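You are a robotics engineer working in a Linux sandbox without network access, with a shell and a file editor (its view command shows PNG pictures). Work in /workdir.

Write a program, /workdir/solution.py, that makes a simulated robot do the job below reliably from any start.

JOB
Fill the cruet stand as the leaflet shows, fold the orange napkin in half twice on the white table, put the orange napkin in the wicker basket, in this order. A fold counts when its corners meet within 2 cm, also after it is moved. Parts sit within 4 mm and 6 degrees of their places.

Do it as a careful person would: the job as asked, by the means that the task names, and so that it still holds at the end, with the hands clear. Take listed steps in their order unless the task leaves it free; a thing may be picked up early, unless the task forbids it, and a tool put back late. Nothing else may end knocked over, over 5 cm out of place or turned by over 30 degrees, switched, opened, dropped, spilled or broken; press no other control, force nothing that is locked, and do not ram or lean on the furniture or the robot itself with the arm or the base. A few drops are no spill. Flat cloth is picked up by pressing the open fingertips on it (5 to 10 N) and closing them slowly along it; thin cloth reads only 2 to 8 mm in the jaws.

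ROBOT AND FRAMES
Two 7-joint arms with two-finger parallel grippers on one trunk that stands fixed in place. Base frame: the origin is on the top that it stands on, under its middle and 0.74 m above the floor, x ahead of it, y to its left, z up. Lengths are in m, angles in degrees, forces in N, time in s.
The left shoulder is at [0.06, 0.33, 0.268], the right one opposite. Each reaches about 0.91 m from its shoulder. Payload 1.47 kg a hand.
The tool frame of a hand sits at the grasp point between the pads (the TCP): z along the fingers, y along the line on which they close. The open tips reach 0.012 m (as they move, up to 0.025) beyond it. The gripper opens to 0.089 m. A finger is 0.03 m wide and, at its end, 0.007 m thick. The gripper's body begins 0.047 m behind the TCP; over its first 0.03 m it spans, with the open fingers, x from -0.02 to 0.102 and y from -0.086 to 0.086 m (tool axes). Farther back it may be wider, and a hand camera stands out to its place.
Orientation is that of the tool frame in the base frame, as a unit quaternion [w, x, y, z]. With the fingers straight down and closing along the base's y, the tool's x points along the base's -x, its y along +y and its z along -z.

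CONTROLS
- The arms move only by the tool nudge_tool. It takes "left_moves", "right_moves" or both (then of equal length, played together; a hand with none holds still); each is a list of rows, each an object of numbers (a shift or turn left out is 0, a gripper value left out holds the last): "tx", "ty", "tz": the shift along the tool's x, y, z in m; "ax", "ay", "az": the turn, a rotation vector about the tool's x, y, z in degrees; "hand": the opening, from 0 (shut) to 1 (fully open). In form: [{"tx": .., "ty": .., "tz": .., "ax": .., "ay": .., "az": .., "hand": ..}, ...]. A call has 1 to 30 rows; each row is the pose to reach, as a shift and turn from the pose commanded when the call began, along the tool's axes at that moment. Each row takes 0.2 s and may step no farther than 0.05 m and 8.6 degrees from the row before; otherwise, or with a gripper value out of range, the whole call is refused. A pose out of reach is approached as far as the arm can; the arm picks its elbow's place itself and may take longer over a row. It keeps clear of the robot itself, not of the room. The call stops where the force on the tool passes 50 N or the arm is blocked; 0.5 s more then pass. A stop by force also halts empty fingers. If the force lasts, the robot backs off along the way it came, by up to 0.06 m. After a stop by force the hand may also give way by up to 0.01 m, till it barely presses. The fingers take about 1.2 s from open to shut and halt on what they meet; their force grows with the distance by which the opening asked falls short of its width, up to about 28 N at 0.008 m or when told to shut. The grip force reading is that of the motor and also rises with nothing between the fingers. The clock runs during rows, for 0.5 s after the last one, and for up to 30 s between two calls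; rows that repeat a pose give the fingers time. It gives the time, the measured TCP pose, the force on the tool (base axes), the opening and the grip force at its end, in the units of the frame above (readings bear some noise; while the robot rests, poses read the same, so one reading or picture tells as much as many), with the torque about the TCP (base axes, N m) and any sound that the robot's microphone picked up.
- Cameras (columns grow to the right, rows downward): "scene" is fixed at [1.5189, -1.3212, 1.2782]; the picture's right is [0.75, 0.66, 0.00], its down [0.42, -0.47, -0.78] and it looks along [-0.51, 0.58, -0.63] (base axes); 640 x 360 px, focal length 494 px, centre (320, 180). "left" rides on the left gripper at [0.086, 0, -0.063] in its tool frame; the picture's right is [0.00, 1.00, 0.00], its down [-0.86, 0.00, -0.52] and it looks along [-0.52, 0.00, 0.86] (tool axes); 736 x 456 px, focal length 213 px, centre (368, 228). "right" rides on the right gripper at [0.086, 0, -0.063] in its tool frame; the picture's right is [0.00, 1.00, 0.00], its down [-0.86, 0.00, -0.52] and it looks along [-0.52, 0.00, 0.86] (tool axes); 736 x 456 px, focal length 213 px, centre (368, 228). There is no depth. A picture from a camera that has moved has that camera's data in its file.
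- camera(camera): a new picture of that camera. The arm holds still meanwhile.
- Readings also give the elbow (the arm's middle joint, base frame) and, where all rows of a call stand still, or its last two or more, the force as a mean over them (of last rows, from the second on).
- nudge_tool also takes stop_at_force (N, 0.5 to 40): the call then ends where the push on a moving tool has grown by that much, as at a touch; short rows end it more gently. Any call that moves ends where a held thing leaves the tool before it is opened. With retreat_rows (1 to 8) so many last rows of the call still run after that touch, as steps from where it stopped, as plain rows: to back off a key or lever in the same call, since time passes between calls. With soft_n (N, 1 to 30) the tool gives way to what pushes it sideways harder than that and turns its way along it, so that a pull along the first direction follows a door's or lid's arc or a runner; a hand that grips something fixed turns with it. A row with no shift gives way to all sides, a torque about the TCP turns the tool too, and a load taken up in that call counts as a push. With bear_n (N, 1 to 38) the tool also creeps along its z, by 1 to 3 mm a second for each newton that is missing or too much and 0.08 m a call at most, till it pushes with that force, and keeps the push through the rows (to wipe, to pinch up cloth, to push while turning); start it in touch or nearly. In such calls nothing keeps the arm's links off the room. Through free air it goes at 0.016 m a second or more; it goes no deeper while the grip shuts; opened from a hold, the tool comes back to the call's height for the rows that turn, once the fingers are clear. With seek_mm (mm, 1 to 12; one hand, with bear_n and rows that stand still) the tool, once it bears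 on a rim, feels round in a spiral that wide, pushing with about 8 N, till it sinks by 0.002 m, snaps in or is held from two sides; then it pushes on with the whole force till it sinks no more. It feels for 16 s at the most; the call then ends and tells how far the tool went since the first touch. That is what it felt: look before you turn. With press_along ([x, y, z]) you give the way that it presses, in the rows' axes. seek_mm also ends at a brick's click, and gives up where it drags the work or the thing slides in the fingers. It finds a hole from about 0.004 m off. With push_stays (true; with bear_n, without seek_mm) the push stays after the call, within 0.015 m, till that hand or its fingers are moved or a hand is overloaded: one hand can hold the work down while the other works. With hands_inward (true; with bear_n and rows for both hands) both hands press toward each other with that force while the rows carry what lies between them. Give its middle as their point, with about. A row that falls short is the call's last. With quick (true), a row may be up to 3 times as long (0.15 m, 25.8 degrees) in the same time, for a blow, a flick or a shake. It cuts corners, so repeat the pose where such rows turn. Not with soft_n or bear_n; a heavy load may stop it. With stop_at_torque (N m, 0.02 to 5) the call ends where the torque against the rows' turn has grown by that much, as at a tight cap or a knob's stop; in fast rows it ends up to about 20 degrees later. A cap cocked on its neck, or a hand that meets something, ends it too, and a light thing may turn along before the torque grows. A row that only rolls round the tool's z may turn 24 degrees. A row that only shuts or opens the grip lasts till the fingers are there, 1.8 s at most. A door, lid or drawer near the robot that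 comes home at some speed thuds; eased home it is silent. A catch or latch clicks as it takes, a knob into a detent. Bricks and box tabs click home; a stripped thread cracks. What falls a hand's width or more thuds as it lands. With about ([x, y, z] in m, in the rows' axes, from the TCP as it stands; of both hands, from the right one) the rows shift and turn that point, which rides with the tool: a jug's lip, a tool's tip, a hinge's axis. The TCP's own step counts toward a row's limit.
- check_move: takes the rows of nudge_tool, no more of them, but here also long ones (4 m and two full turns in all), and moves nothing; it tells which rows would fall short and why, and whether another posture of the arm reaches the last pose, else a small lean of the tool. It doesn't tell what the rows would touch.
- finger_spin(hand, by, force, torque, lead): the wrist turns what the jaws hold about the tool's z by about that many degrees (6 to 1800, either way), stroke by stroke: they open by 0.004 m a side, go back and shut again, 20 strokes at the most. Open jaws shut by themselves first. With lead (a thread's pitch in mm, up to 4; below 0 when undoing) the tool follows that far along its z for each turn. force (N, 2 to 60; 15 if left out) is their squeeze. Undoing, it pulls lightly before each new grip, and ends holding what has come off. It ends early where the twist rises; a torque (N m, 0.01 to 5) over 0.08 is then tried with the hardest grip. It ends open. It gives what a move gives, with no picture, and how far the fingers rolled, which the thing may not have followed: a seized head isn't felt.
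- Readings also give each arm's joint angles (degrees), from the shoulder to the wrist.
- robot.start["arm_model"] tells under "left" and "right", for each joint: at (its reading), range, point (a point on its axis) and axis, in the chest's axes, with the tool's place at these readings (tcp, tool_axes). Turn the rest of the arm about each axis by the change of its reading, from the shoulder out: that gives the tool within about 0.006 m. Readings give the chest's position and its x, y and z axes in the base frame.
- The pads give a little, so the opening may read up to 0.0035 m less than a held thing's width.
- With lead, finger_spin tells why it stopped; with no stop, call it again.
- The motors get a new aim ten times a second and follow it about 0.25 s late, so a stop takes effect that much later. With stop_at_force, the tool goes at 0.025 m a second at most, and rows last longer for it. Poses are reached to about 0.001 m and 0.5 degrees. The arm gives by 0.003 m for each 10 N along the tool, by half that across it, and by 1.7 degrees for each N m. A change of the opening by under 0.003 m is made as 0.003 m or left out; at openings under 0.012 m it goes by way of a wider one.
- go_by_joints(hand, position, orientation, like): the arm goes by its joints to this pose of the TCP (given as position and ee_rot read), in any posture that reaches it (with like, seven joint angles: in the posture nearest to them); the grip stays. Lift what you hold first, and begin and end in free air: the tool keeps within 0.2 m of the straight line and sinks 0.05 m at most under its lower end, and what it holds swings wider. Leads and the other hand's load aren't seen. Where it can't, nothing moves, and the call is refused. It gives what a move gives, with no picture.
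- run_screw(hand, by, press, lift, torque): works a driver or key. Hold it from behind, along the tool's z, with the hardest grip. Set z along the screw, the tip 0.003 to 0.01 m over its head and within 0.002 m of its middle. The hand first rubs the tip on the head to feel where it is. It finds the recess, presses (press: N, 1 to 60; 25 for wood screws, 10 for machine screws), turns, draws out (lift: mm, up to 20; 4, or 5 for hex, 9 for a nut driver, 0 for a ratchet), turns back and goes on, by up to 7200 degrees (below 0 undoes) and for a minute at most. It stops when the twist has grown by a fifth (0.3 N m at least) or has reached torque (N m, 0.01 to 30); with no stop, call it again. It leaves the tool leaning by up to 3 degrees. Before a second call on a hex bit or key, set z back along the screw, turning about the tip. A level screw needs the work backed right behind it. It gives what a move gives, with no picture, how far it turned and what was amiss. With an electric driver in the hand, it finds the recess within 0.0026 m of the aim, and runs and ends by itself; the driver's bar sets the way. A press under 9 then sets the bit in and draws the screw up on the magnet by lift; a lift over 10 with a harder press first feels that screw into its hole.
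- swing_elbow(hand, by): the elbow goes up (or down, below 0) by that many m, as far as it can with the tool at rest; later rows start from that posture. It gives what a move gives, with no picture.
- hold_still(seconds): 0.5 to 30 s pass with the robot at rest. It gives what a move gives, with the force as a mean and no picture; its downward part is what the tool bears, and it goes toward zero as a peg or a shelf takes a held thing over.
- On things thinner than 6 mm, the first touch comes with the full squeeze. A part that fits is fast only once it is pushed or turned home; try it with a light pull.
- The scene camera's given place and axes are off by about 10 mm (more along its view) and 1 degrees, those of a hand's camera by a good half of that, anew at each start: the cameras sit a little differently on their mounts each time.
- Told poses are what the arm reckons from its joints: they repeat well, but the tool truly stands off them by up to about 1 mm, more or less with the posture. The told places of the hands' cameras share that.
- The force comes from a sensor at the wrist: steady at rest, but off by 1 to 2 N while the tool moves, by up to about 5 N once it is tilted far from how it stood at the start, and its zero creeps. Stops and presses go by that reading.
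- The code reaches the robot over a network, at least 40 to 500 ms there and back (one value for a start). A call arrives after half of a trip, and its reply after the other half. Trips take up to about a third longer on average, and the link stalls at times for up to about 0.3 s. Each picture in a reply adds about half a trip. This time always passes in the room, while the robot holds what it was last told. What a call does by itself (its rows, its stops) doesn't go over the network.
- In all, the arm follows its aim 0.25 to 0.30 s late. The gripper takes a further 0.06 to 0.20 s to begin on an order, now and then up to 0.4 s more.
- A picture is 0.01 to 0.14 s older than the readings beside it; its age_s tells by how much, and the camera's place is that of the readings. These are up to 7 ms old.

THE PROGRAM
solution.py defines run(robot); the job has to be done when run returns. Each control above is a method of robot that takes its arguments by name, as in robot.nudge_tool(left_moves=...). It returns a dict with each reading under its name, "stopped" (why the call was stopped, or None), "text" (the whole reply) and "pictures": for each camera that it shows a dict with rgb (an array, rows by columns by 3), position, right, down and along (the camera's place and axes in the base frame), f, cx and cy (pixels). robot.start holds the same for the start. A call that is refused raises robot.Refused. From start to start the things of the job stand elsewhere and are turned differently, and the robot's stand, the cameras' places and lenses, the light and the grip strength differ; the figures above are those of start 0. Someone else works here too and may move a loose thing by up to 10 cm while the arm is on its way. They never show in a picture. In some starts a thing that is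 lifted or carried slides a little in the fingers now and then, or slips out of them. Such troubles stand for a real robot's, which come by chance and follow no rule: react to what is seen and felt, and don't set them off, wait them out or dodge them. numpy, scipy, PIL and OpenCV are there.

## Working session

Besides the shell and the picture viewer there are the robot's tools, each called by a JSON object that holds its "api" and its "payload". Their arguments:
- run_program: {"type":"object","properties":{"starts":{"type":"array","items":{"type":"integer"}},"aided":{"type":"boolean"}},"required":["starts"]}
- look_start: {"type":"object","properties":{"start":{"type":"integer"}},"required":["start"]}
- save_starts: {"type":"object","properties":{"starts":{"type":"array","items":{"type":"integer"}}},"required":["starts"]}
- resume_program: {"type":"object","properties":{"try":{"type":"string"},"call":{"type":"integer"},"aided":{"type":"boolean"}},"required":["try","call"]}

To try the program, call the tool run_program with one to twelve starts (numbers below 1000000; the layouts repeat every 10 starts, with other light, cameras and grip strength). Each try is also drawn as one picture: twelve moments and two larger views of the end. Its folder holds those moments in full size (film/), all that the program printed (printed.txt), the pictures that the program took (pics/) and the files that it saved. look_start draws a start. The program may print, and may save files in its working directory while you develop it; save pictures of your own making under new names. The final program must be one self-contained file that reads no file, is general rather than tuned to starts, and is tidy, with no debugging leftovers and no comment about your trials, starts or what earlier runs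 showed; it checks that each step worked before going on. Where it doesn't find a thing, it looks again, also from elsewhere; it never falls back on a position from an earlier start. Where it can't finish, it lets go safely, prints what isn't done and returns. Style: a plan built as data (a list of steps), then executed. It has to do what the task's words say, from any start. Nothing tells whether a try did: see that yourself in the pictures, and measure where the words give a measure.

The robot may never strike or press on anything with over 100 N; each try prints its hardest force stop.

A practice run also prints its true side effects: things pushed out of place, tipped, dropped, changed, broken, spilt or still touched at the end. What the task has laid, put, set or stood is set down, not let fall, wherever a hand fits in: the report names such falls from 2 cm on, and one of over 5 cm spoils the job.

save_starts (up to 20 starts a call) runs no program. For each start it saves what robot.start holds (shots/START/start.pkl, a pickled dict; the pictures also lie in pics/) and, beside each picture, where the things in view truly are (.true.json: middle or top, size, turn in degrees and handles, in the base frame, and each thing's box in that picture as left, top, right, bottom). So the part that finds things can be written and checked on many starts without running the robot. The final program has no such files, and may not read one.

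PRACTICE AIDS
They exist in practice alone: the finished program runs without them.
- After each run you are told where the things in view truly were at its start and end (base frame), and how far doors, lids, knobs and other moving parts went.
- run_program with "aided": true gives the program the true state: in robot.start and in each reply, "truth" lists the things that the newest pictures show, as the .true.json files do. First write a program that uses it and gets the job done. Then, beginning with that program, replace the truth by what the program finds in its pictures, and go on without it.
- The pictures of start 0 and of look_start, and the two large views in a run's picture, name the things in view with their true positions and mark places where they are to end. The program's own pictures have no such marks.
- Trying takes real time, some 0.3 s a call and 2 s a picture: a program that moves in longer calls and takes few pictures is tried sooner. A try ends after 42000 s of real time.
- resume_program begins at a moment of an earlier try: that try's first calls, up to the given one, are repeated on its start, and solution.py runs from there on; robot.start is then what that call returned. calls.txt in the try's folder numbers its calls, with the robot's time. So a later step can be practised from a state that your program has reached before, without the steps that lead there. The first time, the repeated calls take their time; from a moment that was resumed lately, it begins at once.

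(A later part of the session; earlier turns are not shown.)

View /workdir/view/a.png

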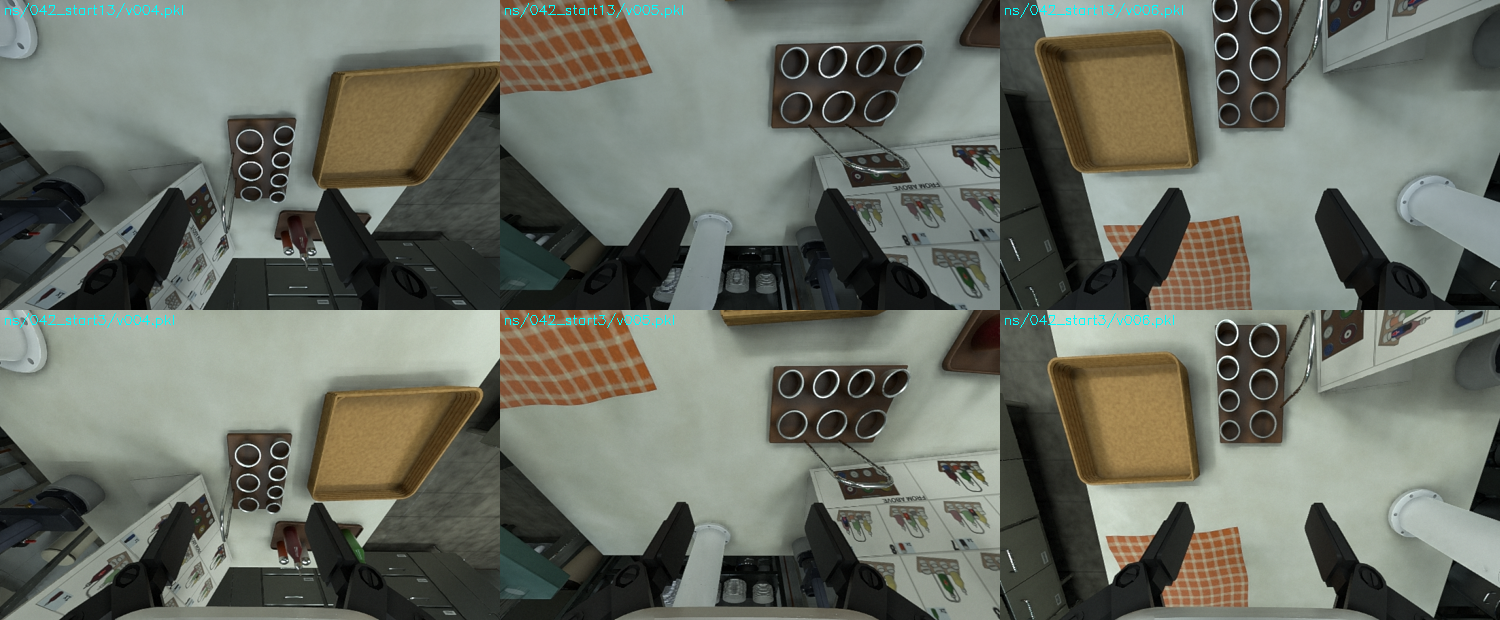

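```bash
cd /workdir && wc -l src/*.py && cat src/a_base.py src/b_view.py
```

```text
  291 src/a_base.py
  110 src/b_view.py
  170 src/c_find.py
   66 src/d_cruetfind.py
   78 src/e_clothfind.py
  114 src/f_eyes.py
  189 src/g_cruets.py
  148 src/h_fingers.py
  230 src/i_napkin.py
   44 src/j_plan.py
 1440 total
import itertools
from collections import namedtuple

import cv2
import numpy as np
from scipy import ndimage
from scipy.optimize import least_squares
from scipy.spatial import KDTree
from scipy.spatial.transform import Rotation

# ------------------------------------------------------------------ the robot

HANDS = ("left", "right")
SHOULDER = {"left": np.array([0.06, 0.33, 0.268]), "right": np.array([0.06, -0.33, 0.268])}
FULL_OPENING, FINGER_WIDTH, FINGER_END = 0.089, 0.03, 0.007
TIP = 0.025                  # how far nearly shut fingertips reach beyond the TCP
WRIST_BACK, WRIST_SIDE = 0.247, 0.076
UPPER_ARM, FOREARM = 0.2977, 0.3511
LEAST_ARM_RISE = {"left": 15.0, "right": 19.5}   # the elbows stay this far up, to pass over things
UP = np.array([0.0, 0.0, 1.0])
MOUNT_SPREAD = np.array([0.005] * 3 + [0.008] * 3)   # how far a hand camera may sit off its told place

Pose = namedtuple("Pose", "p R")


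class Trouble(Exception):
    """A step did not work out."""


class Slipped(Trouble):
    """A held thing left the fingers."""


def heading(degrees):
    return np.array([np.cos(np.radians(degrees)), np.sin(np.radians(degrees))])


def bearing(v):
    return float(np.degrees(np.arctan2(v[1], v[0])))


def wrap(degrees):
    return (degrees + 180.0) % 360.0 - 180.0


def unit(v):
    return v / (np.linalg.norm(v, axis=-1, keepdims=True) + 1e-12)


def spin(degrees):
    return Rotation.from_euler("z", degrees, degrees=True).as_matrix()


def tip_over(lean):
    """The turn that tips the vertical toward the level vector lean (its length in degrees)."""
    return Rotation.from_rotvec([-lean[1], lean[0], 0.0], degrees=True).as_matrix()


def attitude(camera_side, lean=(0.0, 0.0)):
    """Fingers down, the camera toward the bearing camera_side, the wrist leaning by lean."""
    return tip_over(lean) @ spin(camera_side) @ np.diag([1.0, -1.0, -1.0])


def lean_of(axis):
    """The lean of an upward axis, as tip_over takes it."""
    return unit(axis[:2]) * np.degrees(np.arccos(np.clip(axis[2], -1, 1)))


def side_and_lean(R):
    lean = lean_of(-R[:, 2])
    return bearing(tip_over(lean).T @ R[:, 0]), lean


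def at_tip(point, R):
    return Pose(np.asarray(point, float) - TIP * R[:, 2], R)


def tip_of(pose):
    return pose.p + TIP * pose.R[:, 2]


def lowest(pose):
    """The height of the fingertips' lowest edge."""
    return tip_of(pose)[2] - FINGER_WIDTH / 2 * abs(pose.R[2, 0])


def shifted(pose, by):
    return Pose(pose.p + by, pose.R)


def elbow_and_wrist(hand, flange, axis=UP):
    """Where the arm's joints are, from its shoulder and with the elbow up, for a hand along axis behind flange."""
    flange = flange - SHOULDER[hand]
    wrist = flange - WRIST_SIDE * unit(flange - (flange @ axis) * axis)
    d = np.linalg.norm(wrist)
    cosine = (UPPER_ARM ** 2 + d ** 2 - FOREARM ** 2) / (2 * UPPER_ARM * d)
    rise = np.arccos(np.clip(cosine, -1, 1)) + np.arcsin(wrist[2] / d)
    return UPPER_ARM * np.r_[np.cos(rise) * unit(wrist[:2]), np.sin(rise)], wrist


def within_reach(hand, pose, rise=None):
    """Whether the arm holds the pose with its upper arm rising enough, and not folded tight."""
    elbow, wrist = elbow_and_wrist(hand, pose.p - WRIST_BACK * pose.R[:, 2], pose.R[:, 2])
    return (0.17 < np.linalg.norm(wrist) < 0.635
            and np.degrees(np.arcsin(elbow[2] / UPPER_ARM)) >= (rise or LEAST_ARM_RISE[hand]))


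def reaching(hand, tip, side, lean=(0.0, 0.0), pitch_only=False):
    """The pose with the fingertips at tip, leaning no more beyond lean than the arm needs.

    With pitch_only the line between the fingertips keeps its slope.
    """
    tip = np.asarray(tip, float)
    home = (SHOULDER[hand] - tip)[:2]
    far = np.linalg.norm(home) > 0.45
    way = unit(home) * (1 if far else -1)
    if pitch_only:
        way = heading(side) * np.sign(heading(side) @ way if far else heading(side)[1] * SHOULDER[hand][1])
    for more in range(0, 46, 2):
        pose = at_tip(tip, attitude(side, lean + way * more))
        room = np.linalg.norm((pose.p - WRIST_BACK * pose.R[:, 2] - SHOULDER[hand])[:2])
        if within_reach(hand, pose) and room > (0.245 if tip[2] < 0.2 else 0.2):
            return shifted(pose, UP * FINGER_WIDTH / 2 * abs(pose.R[2, 0]))
    raise Trouble(f"the {hand} hand cannot reach {tip.round(2)}")


def between(a, b, count):
    turn = Rotation.from_matrix(a.R.T @ b.R).as_rotvec()
    return [Pose(a.p + (b.p - a.p) * k / count,
                 a.R @ Rotation.from_rotvec(turn * k / count).as_matrix())
            for k in range(1, count + 1)]


def rows_needed(a, b, step):
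    angle = np.degrees(Rotation.from_matrix(a.R.T @ b.R).magnitude())
    return max(1, int(np.ceil(max(np.linalg.norm(b.p - a.p) / step, angle / 8.0))))


class Arms:
    """The robot's controls, in terms of poses in the base frame."""

    def __init__(self, robot):
        self.robot = robot
        self.state = dict(robot.start)

    def call(self, control, **arguments):
        try:
            reply = getattr(self.robot, control)(**arguments)
        except self.robot.Refused as refusal:
            raise Trouble(f"{control} was refused: {refusal}")
        self.state.update(reply)
        return reply

    def pose(self, hand):
        w, x, y, z = self.state[hand + "_ee_rot"]
        return Pose(np.array(self.state[hand + "_position"], float),
                    Rotation.from_quat([x, y, z, w]).as_matrix())

    def opening(self, hand):
        return self.state[hand + "_opening"]

    def settle(self, hand, **options):
        """Stand still for a moment; returns the force and the torque on the tool."""
        self.call("nudge_tool", **{hand + "_moves": [{}] * 4}, **options)
        return self.wrench(hand)

    def wrench(self, hand):
        return np.array([self.state[hand + "_wrist_force"], self.state[hand + "_torque"]], float)

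    def _row(self, hand, goal, opening):
        now = self.pose(hand)
        shift = now.R.T @ (goal.p - now.p)
        turn = Rotation.from_matrix(now.R.T @ goal.R).as_rotvec(degrees=True)
        row = dict(zip(("tx", "ty", "tz", "ax", "ay", "az"), map(float, (*shift, *turn))))
        if opening is not None:
            row["hand"] = min(1.0, opening / FULL_OPENING)
        return row

    def follow(self, waypoints, step=0.04, opening=None, **options):
        """Lead the hands together through waypoints, each a dict of hand: Pose.

        Returns whether a touch that was asked for (stop_at_force) ended the move.
        """
        last = {hand: self.pose(hand) for hand in waypoints[0]}
        path = []
        for waypoint in waypoints:
            count = max(rows_needed(last[h], waypoint[h], step) for h in last)
            legs = {h: between(last[h], waypoint[h], count) for h in last}
            path += [{h: legs[h][k] for h in last} for k in range(count)]
            last = waypoint
        for part in np.array_split(np.arange(len(path)), -(-len(path) // 20)):
            moves = {h + "_moves": [self._row(h, path[k][h], opening) for k in part] for h in last}
            stopped = self.call("nudge_tool", **moves, **options)["stopped"]
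            if stopped and "left the tool" in stopped:
                raise Slipped(stopped)
            if stopped and "as was asked" in stopped:
                return True
            if stopped:
                raise Trouble(stopped)
        for hand, goal in last.items():
            if np.linalg.norm(self.pose(hand).p - goal.p) > 0.015:
                raise Trouble(f"the {hand} hand fell short of its goal")
        return False

    def move(self, hand, *poses, **options):
        return self.follow([{hand: pose} for pose in poses], **options)

    def arc(self, hand, goal, count=8):
        """Poses from here to goal that turn the hand the way round that its wrist joint allows."""
        now = self.pose(hand)
        (side0, lean0), (side1, lean1) = side_and_lean(now.R), side_and_lean(goal.R)
        out0, out1 = (bearing(pose.p - SHOULDER[hand]) for pose in (now, goal))
        joint = self.state[hand + "_joint angles"][6] * (1 if hand == "left" else -1)
        rough = wrap(side1 - out1) - joint + out1 - out0
        turn = rough + wrap(side1 - side0 - rough)
        return [Pose(now.p + (goal.p - now.p) * t, attitude(side0 + turn * t, lean0 + (lean1 - lean0) * t))
                for t in np.arange(1, count + 1) / count]

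    def glide(self, goals, opening=None):
        """Take the hands through free air to their goals, a dict of hand: Pose."""
        arcs = {hand: self.arc(hand, goal) for hand, goal in goals.items()}
        self.release([dict(zip(arcs, poses)) for poses in zip(*arcs.values())], step=0.045, opening=opening)
        for hand in goals:
            self.raise_elbow(hand)

    def release(self, waypoints, **options):
        """Follow waypoints with hands that are meant to hold nothing."""
        try:
            self.follow(waypoints, **options)
        except Slipped:
            self.follow(waypoints[-1:], **options)

    def rise(self, hand, height, opening=None):
        """Bring the fingertips straight up to at least this height."""
        now = self.pose(hand)
        tip = tip_of(now)
        if tip[2] < height - 0.005:
            top = shifted(now, UP * (height - tip[2]))
            if not within_reach(hand, top):
                top = reaching(hand, tip_of(top), *side_and_lean(now.R))
            first = shifted(now, UP * min(0.05, height - tip[2]))
            self.release([{hand: first}, {hand: top}], step=0.025, opening=opening)

    def grip(self, hands, opening):
        row = {"hand": min(1.0, opening / FULL_OPENING)}
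        self.call("nudge_tool", **{hand + "_moves": [row] for hand in hands})

    def raise_elbow(self, hand):
        """Swing the elbow back up if it has wandered to one side."""
        elbow = np.array(self.state[hand + "_elbow"]) - SHOULDER[hand]
        pose = self.pose(hand)
        out = unit((pose.p - WRIST_BACK * pose.R[:, 2] - SHOULDER[hand])[:2])
        if abs(out[0] * elbow[1] - out[1] * elbow[0]) > 0.25 * abs(elbow[2]):
            self.call("swing_elbow", hand=hand, by=0.15)


# ------------------------------------------------------------------ the things

# A kind's outline lists (height, radius); hoops are its level edges: height, radius and the angle round
# from the front to which they show; paint is the span of heights that bears its colour; cap is the
# height and radius of a circle on its metal top.
Kind = namedtuple("Kind", "outline hoops paint cap radius height grasp grasp_width")
BOTTLE = Kind(((0.01, 0.0225), (0.062, 0.0225), (0.086, 0.0095), (0.1, 0.0092)),
              ((0.1, 0.0105, 80), (0.108, 0.0105, 150)), (0.035, 0.08), (0.109, 0.008), 0.0225, 0.128, 0.102, 0.021)
SHAKER = Kind(((0.015, 0.016), (0.059, 0.016)), ((0.051, 0.016, 75), (0.0595, 0.016, 140)),
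              (0.024, 0.046), (0.062, 0.012), 0.016, 0.066, 0.045, 0.032)
CUP = Kind(((0.01, 0.016), (0.045, 0.016)), ((0.045, 0.016, 125), (0.045, 0.0125, 50)),
           (0.02, 0.04), None, 0.016, 0.066, 0.039, 0.032)
Cruet = namedtuple("Cruet", "name kind tint ring")
PAD = 0.013                  # the grasp height of a cruet lies this far beyond the TCP

# The stand in its own frame: x from the handle toward the small rings.
BOARD_HALF, BOARD_TOP, RING_TOP = np.array([0.0678, 0.1097]), 0.012, 0.0317
RINGS = ([(-0.0236, 0.072 * k, 0.0252) for k in (-1, 0, 1)]
         + [(0.0424, 0.056 * k, 0.0187) for k in (-1.5, -0.5, 0.5, 1.5)])
HANDLE = np.array([(-0.063, y, z) for y, z in ((-0.036, 0.012), (-0.036, 0.143), (-0.03, 0.155), (-0.018, 0.16),
                                               (0.018, 0.16), (0.03, 0.155), (0.036, 0.143), (0.036, 0.012))])

# What the leaflet shows, in its order; a tint is lightness, redness and yellowness.
LEAFLET = [Cruet("oil bottle", BOTTLE, (0.33, 0.08, 0.31), 0),
           Cruet("green sauce bottle", BOTTLE, (0.28, -0.14, 0.27), 1),
           Cruet("vinegar bottle", BOTTLE, (0.22, 0.26, 0.07), 2),
           Cruet("salt shaker", SHAKER, (0.48, 0.02, 0.0), 3),
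           Cruet("pepper shaker", SHAKER, (0.15, 0.12, 0.08), 4),
           Cruet("paprika shaker", SHAKER, (0.28, 0.33, 0.13), 5),
           Cruet("toothpick holder", CUP, (0.27, -0.03, -0.2), 6)]
TRAY_FLOOR = 0.004
TRAVEL_HEIGHT = 0.18         # fingertips this high pass over the stand and the bottles
BASKET_HALF, BASKET_RIM = np.array([0.12, 0.12]), 0.038
NAPKIN_HALF = 0.1715
WORK_AREA = (0.2, 0.86, -0.72, 0.78)


# ------------------------------------------------------------------ pictures

def finger_reach(opening):
    """How far the fingertips reach beyond the TCP at this opening."""
    return TIP - 0.055 * (1 - np.sqrt(1 - (max(0.0, opening - 0.018) / 0.11) ** 2))


class View:
    """A picture with its camera, balanced so that the white table reads 1 in each colour."""

    def __init__(self, picture, mount, hand=None, opening=0.0):
        self.told = np.array(picture["position"]), np.stack([picture[k] for k in ("right", "down", "along")], 1)
        self.mount = mount
        self.focal, self.middle = picture["f"], np.array([picture["cx"], picture["cy"]]) - 0.5
        rgb = picture["rgb"].astype(np.float32)
        self.clear = np.ones(rgb.shape[:2], np.float32)
        if hand is not None:
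            self._hide_gripper(hand, opening)
        samples = self.read(rgb, self.project(plane_grid(WORK_AREA, 0.01)))[self.sees(plane_grid(WORK_AREA, 0.01))]
        samples = samples if len(samples) > 200 else rgb[::8, ::8].reshape(-1, 3)
        order = np.argsort(samples.min(1))
        self.tone = cv2.GaussianBlur(rgb / np.median(samples[order[-len(order) // 3:]], 0), (0, 0), 0.6)
        self.light, self.redness, self.yellowness = tints(self.tone)
        self.warmth = self.redness + self.yellowness
        self._slopes = {}

    def _hide_gripper(self, hand, opening):
        gap, end = opening / 2, finger_reach(opening)
        levels = [(end + 0.002, gap - 0.001, gap + 0.009, 0.014), (end - 0.035, gap - 0.001, gap + 0.02, 0.018),
                  (-0.04, gap / 2, 0.045 + 0.38 * opening, 0.021), (-0.075, 0.0, 0.06 + 0.38 * opening, 0.021)]
        for side, pair in itertools.product((-1, 1), zip(levels, levels[1:])):
            corners = [(x, side * y, z) for z, *span, half in pair for y in span for x in (-half, half)]
            self._hide(hand.p + np.array(corners) @ hand.R.T)
        self.clear[int(self.middle[1] + 0.63 * self.focal):] = 0

    def hide_cruet(self, kind, foot):
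        levels = [(max(0.0, RING_TOP - foot[2]), kind.radius), *kind.outline[1:], (kind.height, kind.outline[-1][1])]
        for pair in zip(levels, levels[1:]):
            self._hide(foot + [(*(radius + 0.003) * heading(a), z) for z, radius in pair for a in range(0, 360, 30)])

    def _hide(self, corners):
        self.clear[self.covered_by(corners)] = 0

    def covered_by(self, corners):
        """Which pixels the convex body with these corners covers."""
        hull = cv2.convexHull(np.round(np.clip(self.project(corners), -9999, 9999)).astype(np.int32))
        return cv2.fillConvexPoly(np.zeros(self.clear.shape, np.uint8), hull, 1) > 0

    def camera(self, mount=None):
        """The camera's true place and axes; mount is its shift and turn from the told ones."""
        mount = self.mount if mount is None else mount
        position, axes = self.told
        return position + axes @ mount[:3], axes @ Rotation.from_rotvec(mount[3:]).as_matrix()

    def project(self, points, mount=None):
        position, axes = self.camera(mount)
        local = (points - position) @ axes
        return local[..., :2] / np.maximum(local[..., 2:], 1e-3) * self.focal + self.middle

    @staticmethod
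    def read(image, pixels):
        flat = pixels.reshape(-1, 2).astype(np.float32)
        padded = np.vstack([flat, np.zeros((-len(flat) % 1024, 2), np.float32)]).reshape(-1, 1024, 2)
        values = cv2.remap(image, np.clip(padded, -9, 9999), None, cv2.INTER_LINEAR)
        return values.reshape(-1, *image.shape[2:])[:len(flat)].reshape(*pixels.shape[:-1], *image.shape[2:])

    def sees(self, points):
        return self.read(self.clear, self.project(points)) > 0.99

    def at(self, image, points):
        return self.read(image.astype(np.float32), self.project(points))

    def contrast(self, pixels, normals, blur):
        """How strong an edge runs through the pixels across the normals, from 0 to 1."""
        if blur not in self._slopes:
            smooth = cv2.GaussianBlur(np.log(self.tone + 0.08), (0, 0), blur)
            self._slopes[blur] = [np.gradient(smooth, axis=axis) * (blur + 0.6) for axis in (1, 0)]
        across, down = (self.read(slope, pixels) for slope in self._slopes[blur])
        step = np.linalg.norm(across * normals[..., :1] + down * normals[..., 1:], axis=-1)
        drift = np.linalg.norm(across * normals[..., 1:] - down * normals[..., :1], axis=-1)
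        return np.maximum(step - 0.7 * drift, 0) / (step + 0.2)


def plane_grid(area, step, z=0.0):
    """Points of a level grid over area (x from, x to, y from, y to): rows along y, columns along x."""
    x, y = np.meshgrid(np.arange(area[0], area[1], step), np.arange(area[2], area[3], step))
    return np.stack([x, y, np.full_like(x, z)], -1)


def around(centre, reach):
    return centre[0] - reach, centre[0] + reach, centre[1] - reach, centre[1] + reach


def placed(points, place):
    """Points of a thing's own frame in the base frame; place is its x, y and turn."""
    return points @ spin(place[2]).T + [place[0], place[1], 0.0]


def tints(colour):
    """Lightness, and how much redder than green and greener than blue a colour is."""
    total = colour.sum(-1) + 0.03
    return total / 3, (colour[..., 0] - colour[..., 1]) / total, (colour[..., 1] - colour[..., 2]) / total


def image_normals(view, points, ahead):
    pixels = view.project(points)
    along = unit(view.project(ahead) - pixels)
    return pixels, np.stack([-along[..., 1], along[..., 0]], -1)
```

```bash
cd /workdir && cat src/f_eyes.py src/j_plan.py
```

```text
# ------------------------------------------------------------------ looking

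LOOKOUTS = {"left": ((0.55, 0.25), (0.55, 0.5), (0.6, 0.1), (0.42, 0.3)),
            "right": ((0.62, -0.4), (0.6, -0.2), (0.62, -0.55))}


class Eyes:
    """The cameras, and what they have shown of the things that stay on the table."""

    def __init__(self, arms):
        self.arms = arms
        self.mounts = {camera: np.zeros(6) for camera in ("scene", *HANDS)}
        self.stand = self.basket = self.table_edge = None

    def look(self, camera):
        picture = self.arms.call("camera", camera=camera)["pictures"][camera]
        if camera == "scene":
            return View(picture, self.mounts[camera])
        return View(picture, self.mounts[camera], self.arms.pose(camera), self.arms.opening(camera))

    def look_from(self, hand, tip, side, lean=20):
        """Look with the fingertips at tip and the camera toward side; the lean turns the view straight down."""
        self.arms.rise(hand, min(tip[2], TRAVEL_HEIGHT))
        self.arms.glide({hand: reaching(hand, tip, side, -lean * heading(side))}, FULL_OPENING)
        return self.look(hand)

    def look_down(self, hand, spot, height):
        side = float(np.clip(bearing(np.asarray(spot) - SHOULDER[hand][:2]), -30, 30))
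        return self.look_from(hand, [*(spot - 0.04 * heading(side)), height], side)

    def search(self, hand, finder, name):
        """Look from one place after another until finder finds its thing."""
        views = itertools.chain(map(self.look, (hand, "scene")),
                                (self.look_down(hand, np.array(spot), 0.31) for spot in LOOKOUTS[hand]))
        for view in views:
            found = finder(view)
            if found is not None:
                return found
        raise Trouble(f"the {name} is nowhere to be seen")

    def calibrate(self):
        """Find the stand, and from views of its rings the true mounts of the hands' cameras."""
        arms = self.arms
        arms.follow([{hand: Pose(np.r_[arms.pose(hand).p[:2], 0.36], arms.pose(hand).R) for hand in HANDS}])
        right = arms.pose("right")
        arms.move("right", Pose(np.r_[0.5, right.p[1:]], right.R))
        self.stand = self.search("left", spot_stand, "cruet stand")
        self.park("left")
        self._calibrate("right", [((0, 0), 90, 20), ((0.03, 0), 0, 20), ((0, -0.03), -90, 20)], known=False)
        self._calibrate("left", [((-0.02, 0.12), 90, 0), ((-0.04, 0.15), 0, 0), ((0, 0.15), -90, 20)], known=True)

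    def _calibrate(self, hand, stations, known):
        for attempt in range(3):
            self.mounts[hand][:] = 0
            views = [self.look_from(hand, [*(self.stand[:2] + offset), 0.21 + 0.015 * attempt], side, lean)
                     for offset, side, lean in stations]
            place = fit_mount(views, self.stand if known else None)
            if place is not None:
                self.stand = place
                return self.park(hand)
            self.stand, known = self.search(hand, spot_stand, "cruet stand"), False
        raise Trouble(f"the {hand} camera does not show the stand's rings clearly")

    def park(self, hand):
        y = max(self.stand[1] + 0.42, 0.3) if hand == "left" else min(self.stand[1] - 0.25, -0.3)
        self.arms.rise(hand, TRAVEL_HEIGHT)
        self.arms.glide({hand: reaching(hand, [0.5, y, 0.28], 0)})

    def stand_stays(self, view, seated):
        """Whether the stand shows where it stood; a slight shift is taken note of."""
        place = fit_stand(view, self.stand, seated)
        shift = np.inf if place is None else np.linalg.norm(place[:2] - self.stand[:2])
        if 0.0025 < shift < 0.005:
            self.stand = place
        return shift < 0.005

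    def find_stand_again(self, hand, seated):
        """Find the stand by its rings or, once the bottles hide those, by the outer two bottles."""
        def finder(view):
            if len(seated) < 3:
                return spot_stand(view)
            (first, sure), (last, surer) = (find_cruet([view], cruet, self.stand, 0.2, BOARD_TOP)
                                            for cruet in (LEAFLET[0], LEAFLET[2]))
            turn = wrap(bearing(last - first) - 90)
            middle = (first + last)[:2] / 2 - RINGS[1][0] * heading(turn)
            return np.r_[middle, turn] if min(sure, surer) > SURE else None

        for height in (0.2, 0.22, 0.19, 0.25):
            before = self.stand
            view = self.look_from(hand, [before[0] + 0.04, before[1], height], 0, 10)
            rough = finder(view)
            self.stand = self.search(hand, finder, "cruet stand") if rough is None else rough
            place = fit_stand(view, self.stand, seated)
            if place is not None and np.linalg.norm(place[:2] - before[:2]) < 0.02:
                self.stand = place
                return
        raise Trouble("the stand does not show clearly")


def detour(start, goal, clearance, enough):
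    """A place to go by, so that the way from start to goal keeps clear of things; places may hold a turn."""
    share = np.linspace(0, 1, 11)[:, None]
    enough = min(enough, clearance(start), clearance(goal))

    def cost(via):
        room = min(map(clearance, np.vstack([start + (via - start) * share, via + (goal - via) * share])))
        length = np.linalg.norm((via - start)[:2]) + np.linalg.norm((goal - via)[:2])
        return length - 20 * min(room, enough) + 1e-4 * np.linalg.norm(via - (start + goal) / 2)

    choices = [middle + np.arange(-0.15, 0.16, 0.03) for middle in (start + goal)[:2] / 2]
    choices += [np.linspace(first, last, 3) for first, last in zip(start[2:], goal[2:])]
    return min(map(np.array, itertools.product(*choices)), key=cost)


# ------------------------------------------------------------------ the plan

Step = namedtuple("Step", "what action arguments", defaults=[()])


def make_plan(arms):
    eyes = Eyes(arms)
    cruets, napkin = Cruets(arms, eyes), Napkin(arms, eyes)
    return [Step("find the cruet stand", eyes.calibrate),
            Step("find the cruets", cruets.survey),
            *[Step(f"put the {cruet.name} in its ring", cruets.put_in_stand, (cruet,)) for cruet in LEAFLET],
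            Step("fold the napkin in half", napkin.fold_once),
            Step("fold the napkin in half again", napkin.fold_again),
            Step("put the napkin in the basket", napkin.put_in_basket)]


def let_go(arms):
    """Set down whatever the hands still hold, and lift them clear."""
    for hand in HANDS:
        try:
            if arms.state[hand + "_finger_force"] > 8:
                now = arms.pose(hand)
                arms.move(hand, shifted(now, -UP * max(0.0, tip_of(now)[2] - 0.01)), step=0.01, stop_at_force=3)
                arms.grip([hand], arms.opening(hand) + 0.02)
            arms.rise(hand, TRAVEL_HEIGHT)
        except Trouble as trouble:
            print(f"The {hand} hand could not be taken clear: {trouble}")


def run(robot):
    arms = Arms(robot)
    plan = make_plan(arms)
    for number, step in enumerate(plan):
        try:
            step.action(*step.arguments)
        except Trouble as trouble:
            print(f"Could not {step.what}: {trouble}")
            print("Not done: " + "; ".join(later.what for later in plan[number:]))
            break
    else:
        print("The stand is filled, and the napkin lies folded in the basket.")
    let_go(arms)
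```

```bash
cd /workdir && cat src/h_fingers.py src/i_napkin.py
```

```text
# ------------------------------------------------------------------ handling cloth

# A pinch sets one finger on the cloth (depth in from the hem) and the other on the table (outside it).
# The hand is rolled till the load on the two, from -1 (all on the inner) to 1 (all on the outer), lies
# within balance. The outer finger then sweeps the hem up against the inner one, pressing with bear.
Pinch = namedtuple("Pinch", "depth outside thickness bear balance follow reads")
SINGLE_HEM = Pinch(0.0465, 0.006, 0.001, 6, (-0.35, 0.35), 1.0, (0.0012, 0.006))
DOUBLE_HEM = Pinch(0.041, 0.008, 0.0014, 6, (-0.4, 0.4), 1.0, (0.0036, 0.008))
CLOSED_CORNER = Pinch(0.035, 0.014, 0.0015, 8, (-0.6, -0.1), 0.7, (0.0015, 0.03))


HOP = 0.005


class Fingers:
    """Slides, pinches and lays cloth."""

    def __init__(self, arms):
        self.arms = arms
        self.table = dict.fromkeys(HANDS, 0.0)   # the height at which each hand last felt the table

    def slide(self, hand, places):
        """Press on the cloth and lead it through places, each its middle's x, y and the hand's side."""
        def over(place, height):
            return reaching(hand, np.r_[place[:2], height], place[2], pitch_only=True)

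        arms = self.arms
        arms.glide({hand: reaching(hand, np.r_[places[0][:2], 0.16], places[0][2])}, 0.07)
        arms.move(hand, over(places[0], 0.06), over(places[0], 0.025))
        arms.move(hand, over(places[0], 0.0), step=0.008)
        arms.settle(hand, bear_n=5)
        for here, there in zip(places, places[1:]):
            height = lowest(arms.pose(hand))
            count = max(1, int(abs(there[2] - here[2]) / 4))
            arms.move(hand, *[over(here + (there - here) * k / count, height) for k in range(1, count + 1)],
                      step=0.02, bear_n=5)
        arms.rise(hand, 0.12)

    def poise(self, pinch, hems, inward, side):
        """Bring the hands over their places at the hems; returns their poses as a function of height."""
        opening = pinch.depth + pinch.outside
        middles = {hand: hem + inward * (pinch.depth - opening / 2) for hand, hem in hems.items()}
        roll = -inward * np.degrees(np.arctan(pinch.thickness / (opening + FINGER_END)))

        def at(height):
            return {hand: reaching(hand, np.r_[middle, height], side, roll, True) for hand, middle in middles.items()}

        if max(np.linalg.norm(self.arms.pose(hand).p[:2] - middles[hand]) for hand in hems) > 0.04 or \
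                max(abs(wrap(side_and_lean(self.arms.pose(hand).R)[0] - side)) for hand in hems) > 20:
            self.arms.glide({hand: reaching(hand, np.r_[middle, TRAVEL_HEIGHT], side)
                             for hand, middle in middles.items()}, opening)
        self.arms.follow([at(0.06)], step=0.03, opening=opening)
        return at

    def pinch(self, pinch, at, inward):
        """Take up the hems; returns whether each hand holds as much cloth as it should."""
        arms, opening, hands = self.arms, pinch.depth + pinch.outside, list(at(0.03))
        arms.follow([at(0.032)], step=0.03)
        if any(abs(arms.opening(hand) - opening) > 0.002 for hand in hands):
            arms.grip(hands, opening)
        arms.follow([at(0.008 + pinch.thickness + finger_reach(opening) - TIP)], step=0.008)
        self._level(pinch, hands, inward)
        for hand in hands:
            self.table[hand] = lowest(arms.pose(hand)) + TIP - finger_reach(opening) - 0.0006
        arms.call("nudge_tool", **{hand + "_moves": self._sweep(pinch, hand, inward) for hand in hands},
                  bear_n=pinch.bear)
        ease = [{"tz": -rise, "hand": 0.0} for rise in (0.002, 0.004, 0.005, 0.005, 0.006, 0.006)]
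        arms.call("nudge_tool", **{hand + "_moves": ease for hand in hands})
        return all(pinch.reads[0] <= arms.opening(hand) <= pinch.reads[1] for hand in hands)

    def _level(self, pinch, hands, inward):
        arms, opening = self.arms, pinch.depth + pinch.outside
        unloaded = {hand: arms.wrench(hand) for hand in hands}
        rolls = dict.fromkeys(hands, 0.0)
        for attempt in range(10):
            moves = {hand + "_moves": [{"ax": rolls[hand]}] * (4 if attempt else 6) for hand in hands}
            arms.call("nudge_tool", **moves, bear_n=pinch.bear, push_stays=True)
            for hand in hands:
                R = arms.pose(hand).R
                force, torque = arms.wrench(hand) - unloaded[hand]
                torque -= np.cross(R[:, 2] * finger_reach(opening), force)
                sense = np.sign(R[:2, 1] @ inward)
                balance = sense * (torque @ R[:, 0]) / max(force[2], 2) / (opening / 2 + 0.003)
                good = balance <= pinch.balance[1] and (balance >= pinch.balance[0] or attempt >= 5)
                error = np.clip(balance - np.mean(pinch.balance), -1, 1)
                rolls[hand] = 0.0 if good else float(sense * error * 0.035 / (opening + FINGER_END))
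            if not any(rolls.values()):
                return

    def _sweep(self, pinch, hand, inward):
        """Rows that shut the hand while its inner fingertip stays put and the outer one stays on the table."""
        R, start = self.arms.pose(hand).R, self.arms.opening(hand)
        sense = np.sign(R[:2, 1] @ inward)
        drop = max(0.0, np.tan(np.radians(-inward @ side_and_lean(R)[1]))) * (
            pinch.depth + pinch.outside + FINGER_END)

        def fingertip(opening):
            return np.array([0, sense * opening / 2, pinch.follow * finger_reach(opening)])

        def slope(opening):
            return np.degrees(np.arctan(drop / (opening + FINGER_END)))

        rows = []
        for opening in np.linspace(start, 0, int(start / 0.005) + 1)[1:]:
            roll = -sense * (slope(max(opening, 0.02)) - slope(start))
            x, y, z = fingertip(start) - Rotation.from_euler("x", roll, degrees=True).apply(fingertip(opening))
            rows.append({"tx": x, "ty": y, "tz": z, "ax": roll,
                         "hand": max(opening, 0.014) / FULL_OPENING if opening else 0.0})
        return rows + rows[-1:] * 3

    def spread(self, hands, forward, opening):
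        """Open the hands so that the rear finger stays put and the other one pushes the hem forward."""
        moves = {}
        for hand in hands:
            R, rows = self.arms.pose(hand).R, []
            for width in np.linspace(0.004, opening, 6)[1:]:
                x, y, z = R.T @ np.r_[forward * width / 2, abs(R[2, 1]) * width / 2]
                rows.append({"tx": x, "ty": y, "tz": z, "hand": max(width, 0.014) / FULL_OPENING})
            moves[hand + "_moves"] = rows + rows[-1:] * 2
        self.arms.call("nudge_tool", **moves)

    def stroke(self, hands, way, rise=0.03):
        """Brush the standing hems over: level along way, then up."""
        poses = {hand: self.arms.pose(hand) for hand in hands}
        self.arms.release([{hand: shifted(pose, np.r_[way * share, z]) for hand, pose in poses.items()}
                           for share, z in ((0, HOP), (0.55, HOP), (1, 0), (1, rise))], step=0.008)

    def lay_over(self, ends, forward, side, height, short, stroke, slack=0.0):
        """Lift the pinched hems and lay them over, so that they come to lie at ends."""
        arms = self.arms
        starts = {hand: tip_of(arms.pose(hand))[:2] for hand in ends}
        inward = {"left": heading(side) * -slack, "right": heading(side) * slack}

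        def at(places, ahead, z):
            return {hand: reaching(hand, np.r_[place + forward * ahead + inward[hand], z + self.table[hand]], side)
                    for hand, place in places.items()}

        arms.follow([at(starts, 0, 0.04)], step=0.008)
        arms.follow([at(starts, 0.015, 0.08), at(starts, 0.06, 0.14)], step=0.02)
        arms.follow([at(ends, -back, back - 0.033) for back in (0.16, 0.12, 0.085)], step=0.02)
        last = {hand: shifted(pose, np.r_[-forward * (short + 0.02), 0])
                for hand, pose in at(ends, 0.02, height).items()}
        arms.follow([at(ends, -0.06, 0.03), last], step=0.01)
        self.spread(ends, forward, 0.03)
        self.stroke(ends, forward * stroke)
        arms.release([at(ends, -0.08, 0.17)], step=0.03)


# ------------------------------------------------------------------ the napkin

INSET = 0.065                # how far from its corners the napkin is taken for the first fold
BEYOND = (0.0, 0.005)     # how far past the far hem the left and the right hand aim
STAGGER = 0.009              # how far to the right they aim, so that the layers end flush on that side
SLACK = 0.0
INSETS2 = (0.09, 0.11, 0.11, 0.125, 0.09)
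SHORT2, LATERAL2, HIGH = 0.05, 0.0, 0.11


def rectangle(half, place):
    """Points round the edge of a rectangle."""
    along, edge = np.linspace(-1, 1, 13), np.ones(13)
    points = np.vstack([np.c_[along, edge], np.c_[along, -edge], np.c_[edge, along], np.c_[-edge, along]])
    return points * half @ spin(place[2])[:2, :2].T + place[:2]


def room_for(half, place, obstacles):
    """How far a rectangle at place keeps from the points obstacles."""
    return box_distance((obstacles - place[:2]) @ spin(place[2])[:2, :2], half).min()


def arms_gap(left_grip, right_grip):
    """How far the right wrist keeps from the left forearm, with both hands upright over the table."""
    elbow, wrist = elbow_and_wrist("left", np.r_[left_grip, 0.33])
    return np.linalg.norm(np.cross(np.r_[right_grip, 0.33] - SHOULDER["left"] - wrist, unit(elbow - wrist)))


class Napkin:
    """Folds the napkin and puts it away; the left hand does all but the first fold alone."""

    hand = "left"

    def __init__(self, arms, eyes):
        self.arms, self.eyes, self.fingers = arms, eyes, Fingers(arms)
        self.middle, self.facing = None, 0.0

    def see(self, height=0.22):
        """Look down on the napkin; returns it as a Cloth."""
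        eyes = self.eyes
        for attempt in range(5):
            if self.middle is None:
                self.middle = eyes.search(self.hand, spot_napkin, "napkin")
            view = eyes.look_down(self.hand, self.middle, min(0.33, height + 0.03 * attempt))
            rim, true_edge = napkin_rim(view, self.middle, eyes.basket)
            if rim is None:
                self.middle = None
                continue
            cloth = Cloth(rim, self.facing)
            self.middle, self.facing = cloth.middle, cloth.turn
            eyes.table_edge = eyes.table_edge or find_table_edge(view)
            if true_edge.all():
                return cloth
        raise Trouble("the napkin does not show as a whole")

    def see_basket(self):
        eyes = self.eyes
        for _ in range(3):
            if eyes.basket is not None:
                spot = eyes.basket[:2] + [-0.05, 0.08]
                eyes.basket = find_basket(eyes.look_down(self.hand, spot, 0.24))
                if eyes.basket is not None:
                    return eyes.basket
            eyes.basket = eyes.search(self.hand, find_basket, "basket")
        raise Trouble("the basket does not show clearly")

    def obstacles(self):
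        eyes = self.eyes
        return np.vstack([rectangle(BASKET_HALF, eyes.basket), rectangle(BOARD_HALF, eyes.stand),
                          SHOULDER["left"][:2] + 0.07 * np.array([heading(a) for a in range(0, 360, 15)]),
                          np.c_[np.linspace(0, 0.9, 60), np.full(60, eyes.table_edge + 0.005)]])

    def bring(self, cloth, goal, height=0.22):
        """Slide the napkin to goal (its middle's x, y and its turn); returns it as it then lies."""
        obstacles = self.obstacles()
        for _ in range(4):
            start = np.r_[cloth.middle, cloth.turn]
            if np.linalg.norm((goal - start) * [1, 1, 0.003]) < 0.012:
                return cloth
            via = detour(start, goal, lambda place: room_for(cloth.size / 2, place, obstacles), 0.03)
            offset = [0, 0, -10 - (start[2] + goal[2]) / 2]
            self.fingers.slide(self.hand, [start + offset, via + offset, goal + offset])
            self.middle, self.facing = goal[:2], goal[2]
            cloth = self.see(height)
        raise Trouble("the napkin does not slide to where it is needed")

    def take(self, pinch, cloth, hems, inward, side):
        """Pinch up the hems, if the napkin still lies as cloth; returns whether they are held."""
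        fingers = self.fingers
        fingers.poise(pinch, hems, inward, side)
        hems = {hand: self._hem_close_up(hand, cloth, hem, inward) for hand, hem in hems.items()}
        if any(hem is None for hem in hems.values()):
            return False
        at = fingers.poise(pinch, hems, inward, side)
        if fingers.pinch(pinch, at, inward):
            return True
        fingers.spread(hems, -inward, 0.03)
        fingers.stroke(hems, -inward * 0.025)
        return False

    def _hem_close_up(self, hand, cloth, hem, inward):
        """Where the hem is, as seen from just above it; None if the napkin has been moved."""
        rim, true_edge = napkin_rim(self.eyes.look(hand), cloth.middle, self.eyes.basket)
        near = [] if rim is None else rim[true_edge & (np.linalg.norm(rim - hem, axis=1) < 0.1)]
        if len(near) < 30 or np.percentile(KDTree(cloth.rim).query(near)[0], 70) > 0.012:
            return None
        depth, aside = ((near - hem) @ spin(bearing(inward))[:2, :2]).T
        depth = depth[np.abs(aside) < 0.02]
        return hem + inward * np.percentile(depth, 10) if len(depth) > 10 else None

    def _bench(self):
        """The place for the first fold: clear of things, and within easy reach of both hands."""
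        eyes, left, right = self.eyes, SHOULDER["left"][:2], SHOULDER["right"][:2]
        half = np.full(2, NAPKIN_HALF)
        basket, stand = rectangle(BASKET_HALF, eyes.basket), rectangle(BOARD_HALF, eyes.stand)
        best = None
        for place in map(np.array, itertools.product(
                np.arange(0.35, 0.5, 0.005), np.arange(eyes.table_edge - 0.4, eyes.table_edge - 0.2, 0.005),
                range(-35, 1, 5))):
            h = NAPKIN_HALF
            left_grip, right_grip, right_end, *outermost = place[:2] + np.array([
                (0.019 - h, h - INSET), (0.019 - h, INSET - h), (h + 0.02, INSET - h),
                (0.019 - h, h - INSET + 0.11), (h, h - INSET + 0.11), (-h, h + 0.01)]) @ spin(place[2])[:2, :2].T
            room = room_for(half, place, basket)
            beyond = np.linalg.norm(np.vstack([basket, stand]) - right_end, axis=1).min()
            slack = [room - 0.024, room_for(half, place, stand) - 0.03, room_for(half, place, left[None]) - 0.11,
                     eyes.table_edge - 0.025 - max(y for _, y in outermost), np.linalg.norm(right_grip - left) - 0.16,
                     beyond - 0.033, arms_gap(left_grip, right_grip) - 0.128]
            stretch = np.linalg.norm(right_end - right)
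            cost = (100 * np.maximum(np.negative(slack), 0).sum() + 2 * max(0, 0.035 - room)
                    + 6 * max(0, 0.044 - beyond)
                    + 10 * max(0, 0.255 - np.linalg.norm(left_grip - left))
                    + 2 * max(0, right_grip[1] - left[1])
                    + max(stretch, 0.62) + 5 * max(0, stretch - 0.76)
                    + 1.5 * max(np.linalg.norm(right_grip - right), 0.69)
                    + 0.02 * np.linalg.norm(place[:2] - self.middle) + 0.0003 * abs(place[2]))
            if best is None or cost < best[0]:
                best = cost, place
        return best[1]

    def fold_once(self):
        """Lay the near hem over onto the far one, with both hands."""
        arms, eyes = self.arms, self.eyes
        eyes.park("right")
        self.see_basket()
        for _ in range(4):
            cloth = self.see(0.28)
            if eyes.table_edge is None:
                eyes.table_edge = eyes.search(self.hand, find_table_edge, "table's edge")
            cloth = self.bring(cloth, self._bench(), 0.26)
            near_right, near_left, far_right, far_left = (cloth.corner(a, b) for a in (-1, 1) for b in (-1, 1))
            side = bearing(near_left - near_right + far_left - far_right)
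            forward, across = heading(side - 90), heading(side)
            hems = {"left": near_left - INSET * across, "right": near_right + INSET * across}
            far = {"left": far_left + (far_right - far_left) * INSET / (2 * NAPKIN_HALF) + BEYOND[0] * forward,
                   "right": far_right + (far_left - far_right) * INSET / (2 * NAPKIN_HALF) + BEYOND[1] * forward}
            if arms.pose("right").p[1] < -0.25:
                arms.glide({"right": reaching("right", [0.5, -0.2, 0.31], 90)})
            if self.take(SINGLE_HEM, cloth, hems, forward, side):
                break
            self._clear_right_hand()
        else:
            raise Trouble("the napkin's hem could not be picked up")
        grips = {hand: tip_of(arms.pose(hand))[:2] for hand in HANDS}
        ends = {hand: grips[hand] + forward * ((far[hand] - grips[hand]) @ forward) - STAGGER * across
                for hand in HANDS}
        self.fingers.lay_over(ends, forward, side, 0.0065, 0.036, 0.036, slack=SLACK)
        self._clear_right_hand()
        self.middle = self.middle + forward * NAPKIN_HALF / 2
        self._check_size(self.see(), (NAPKIN_HALF, 2 * NAPKIN_HALF))

    def _clear_right_hand(self):
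        self.arms.rise("right", 0.24)
        self.eyes.park("right")

    def _check_size(self, cloth, size):
        self.cloth = cloth
        if np.abs(cloth.size - size - 0.008).max() > 0.025:
            raise Trouble("the folded napkin measures %.0f by %.0f cm" % tuple(100 * cloth.size))

    def fold_again(self):
        """Lay the right end over onto the left one."""
        cloth, hand = self.cloth, self.hand
        for inset in INSETS2:
            cloth = self.bring(cloth, np.array([0.44, self.eyes.table_edge - 0.325, 0.0]))
            start, end = cloth.corner(1, -1), cloth.corner(1, 1)
            forward = unit(end - start)
            side = bearing(forward) - 90
            hem = start + inset * unit(cloth.corner(-1, -1) - start)
            if self.take(DOUBLE_HEM, cloth, {hand: hem}, forward, side):
                break
            cloth = self.see()
        else:
            raise Trouble("the napkin's end could not be picked up")
        end = end + heading(side) * ((hem - start) @ heading(side) + LATERAL2)
        self.fingers.lay_over({hand: end}, forward, side, 0.0075, SHORT2, 0.025)
        self.middle = self.middle + forward * NAPKIN_HALF / 2
        self._check_size(self.see(0.17), (NAPKIN_HALF, NAPKIN_HALF))

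    def put_in_basket(self):
        """Take the napkin by the corner where its creases meet, and draw it in over the rim."""
        arms, hand = self.arms, self.hand
        for _ in range(4):
            basket = self.see_basket()
            frame = spin(basket[2])[:2, :2]
            cloth = self.bring(self.see(0.17), np.r_[basket[:2] + frame @ [0.0, 0.292], basket[2] + 40], 0.17)
            forward = heading(cloth.turn - 135)
            corner = cloth.corner(-1, -1)
            corner = corner + forward * ((cloth.rim - corner) @ forward).max()
            if self.take(CLOSED_CORNER, cloth, {hand: corner}, -forward, cloth.turn - 45):
                break
        else:
            raise Trouble("the folded napkin could not be picked up")
        grip, via = tip_of(arms.pose(hand))[:2], basket[:2] + frame @ [0.03, 0.07]
        diagonal = heading(basket[2] - 135)
        end = basket[:2] + diagonal * (0.132 - CLOSED_CORNER.depth)

        def at(place, height, turned=1.0):
            return reaching(hand, np.r_[place, height], cloth.turn - 45 + turned * (basket[2] - cloth.turn))

        arms.move(hand, at(grip, 0.04, 0), step=0.008)
        arms.move(hand, at(grip + 0.01 * forward, 0.075, 0), at((grip + via) / 2, HIGH, 0), at(via, HIGH, 0.6),
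                  at(end - 0.075 * diagonal, HIGH), step=0.012)
        arms.move(hand, at(end - 0.025 * diagonal, 0.055), at(end, 0.018), step=0.01)
        self.fingers.spread([hand], diagonal, 0.036)
        rim, _ = napkin_rim(self.eyes.look_down(hand, basket[:2], 0.2), basket[:2])
        if rim is None or box_distance((rim - basket[:2]) @ frame, BASKET_HALF).max() > 0.005:
            raise Trouble("the napkin does not lie inside the basket")
```

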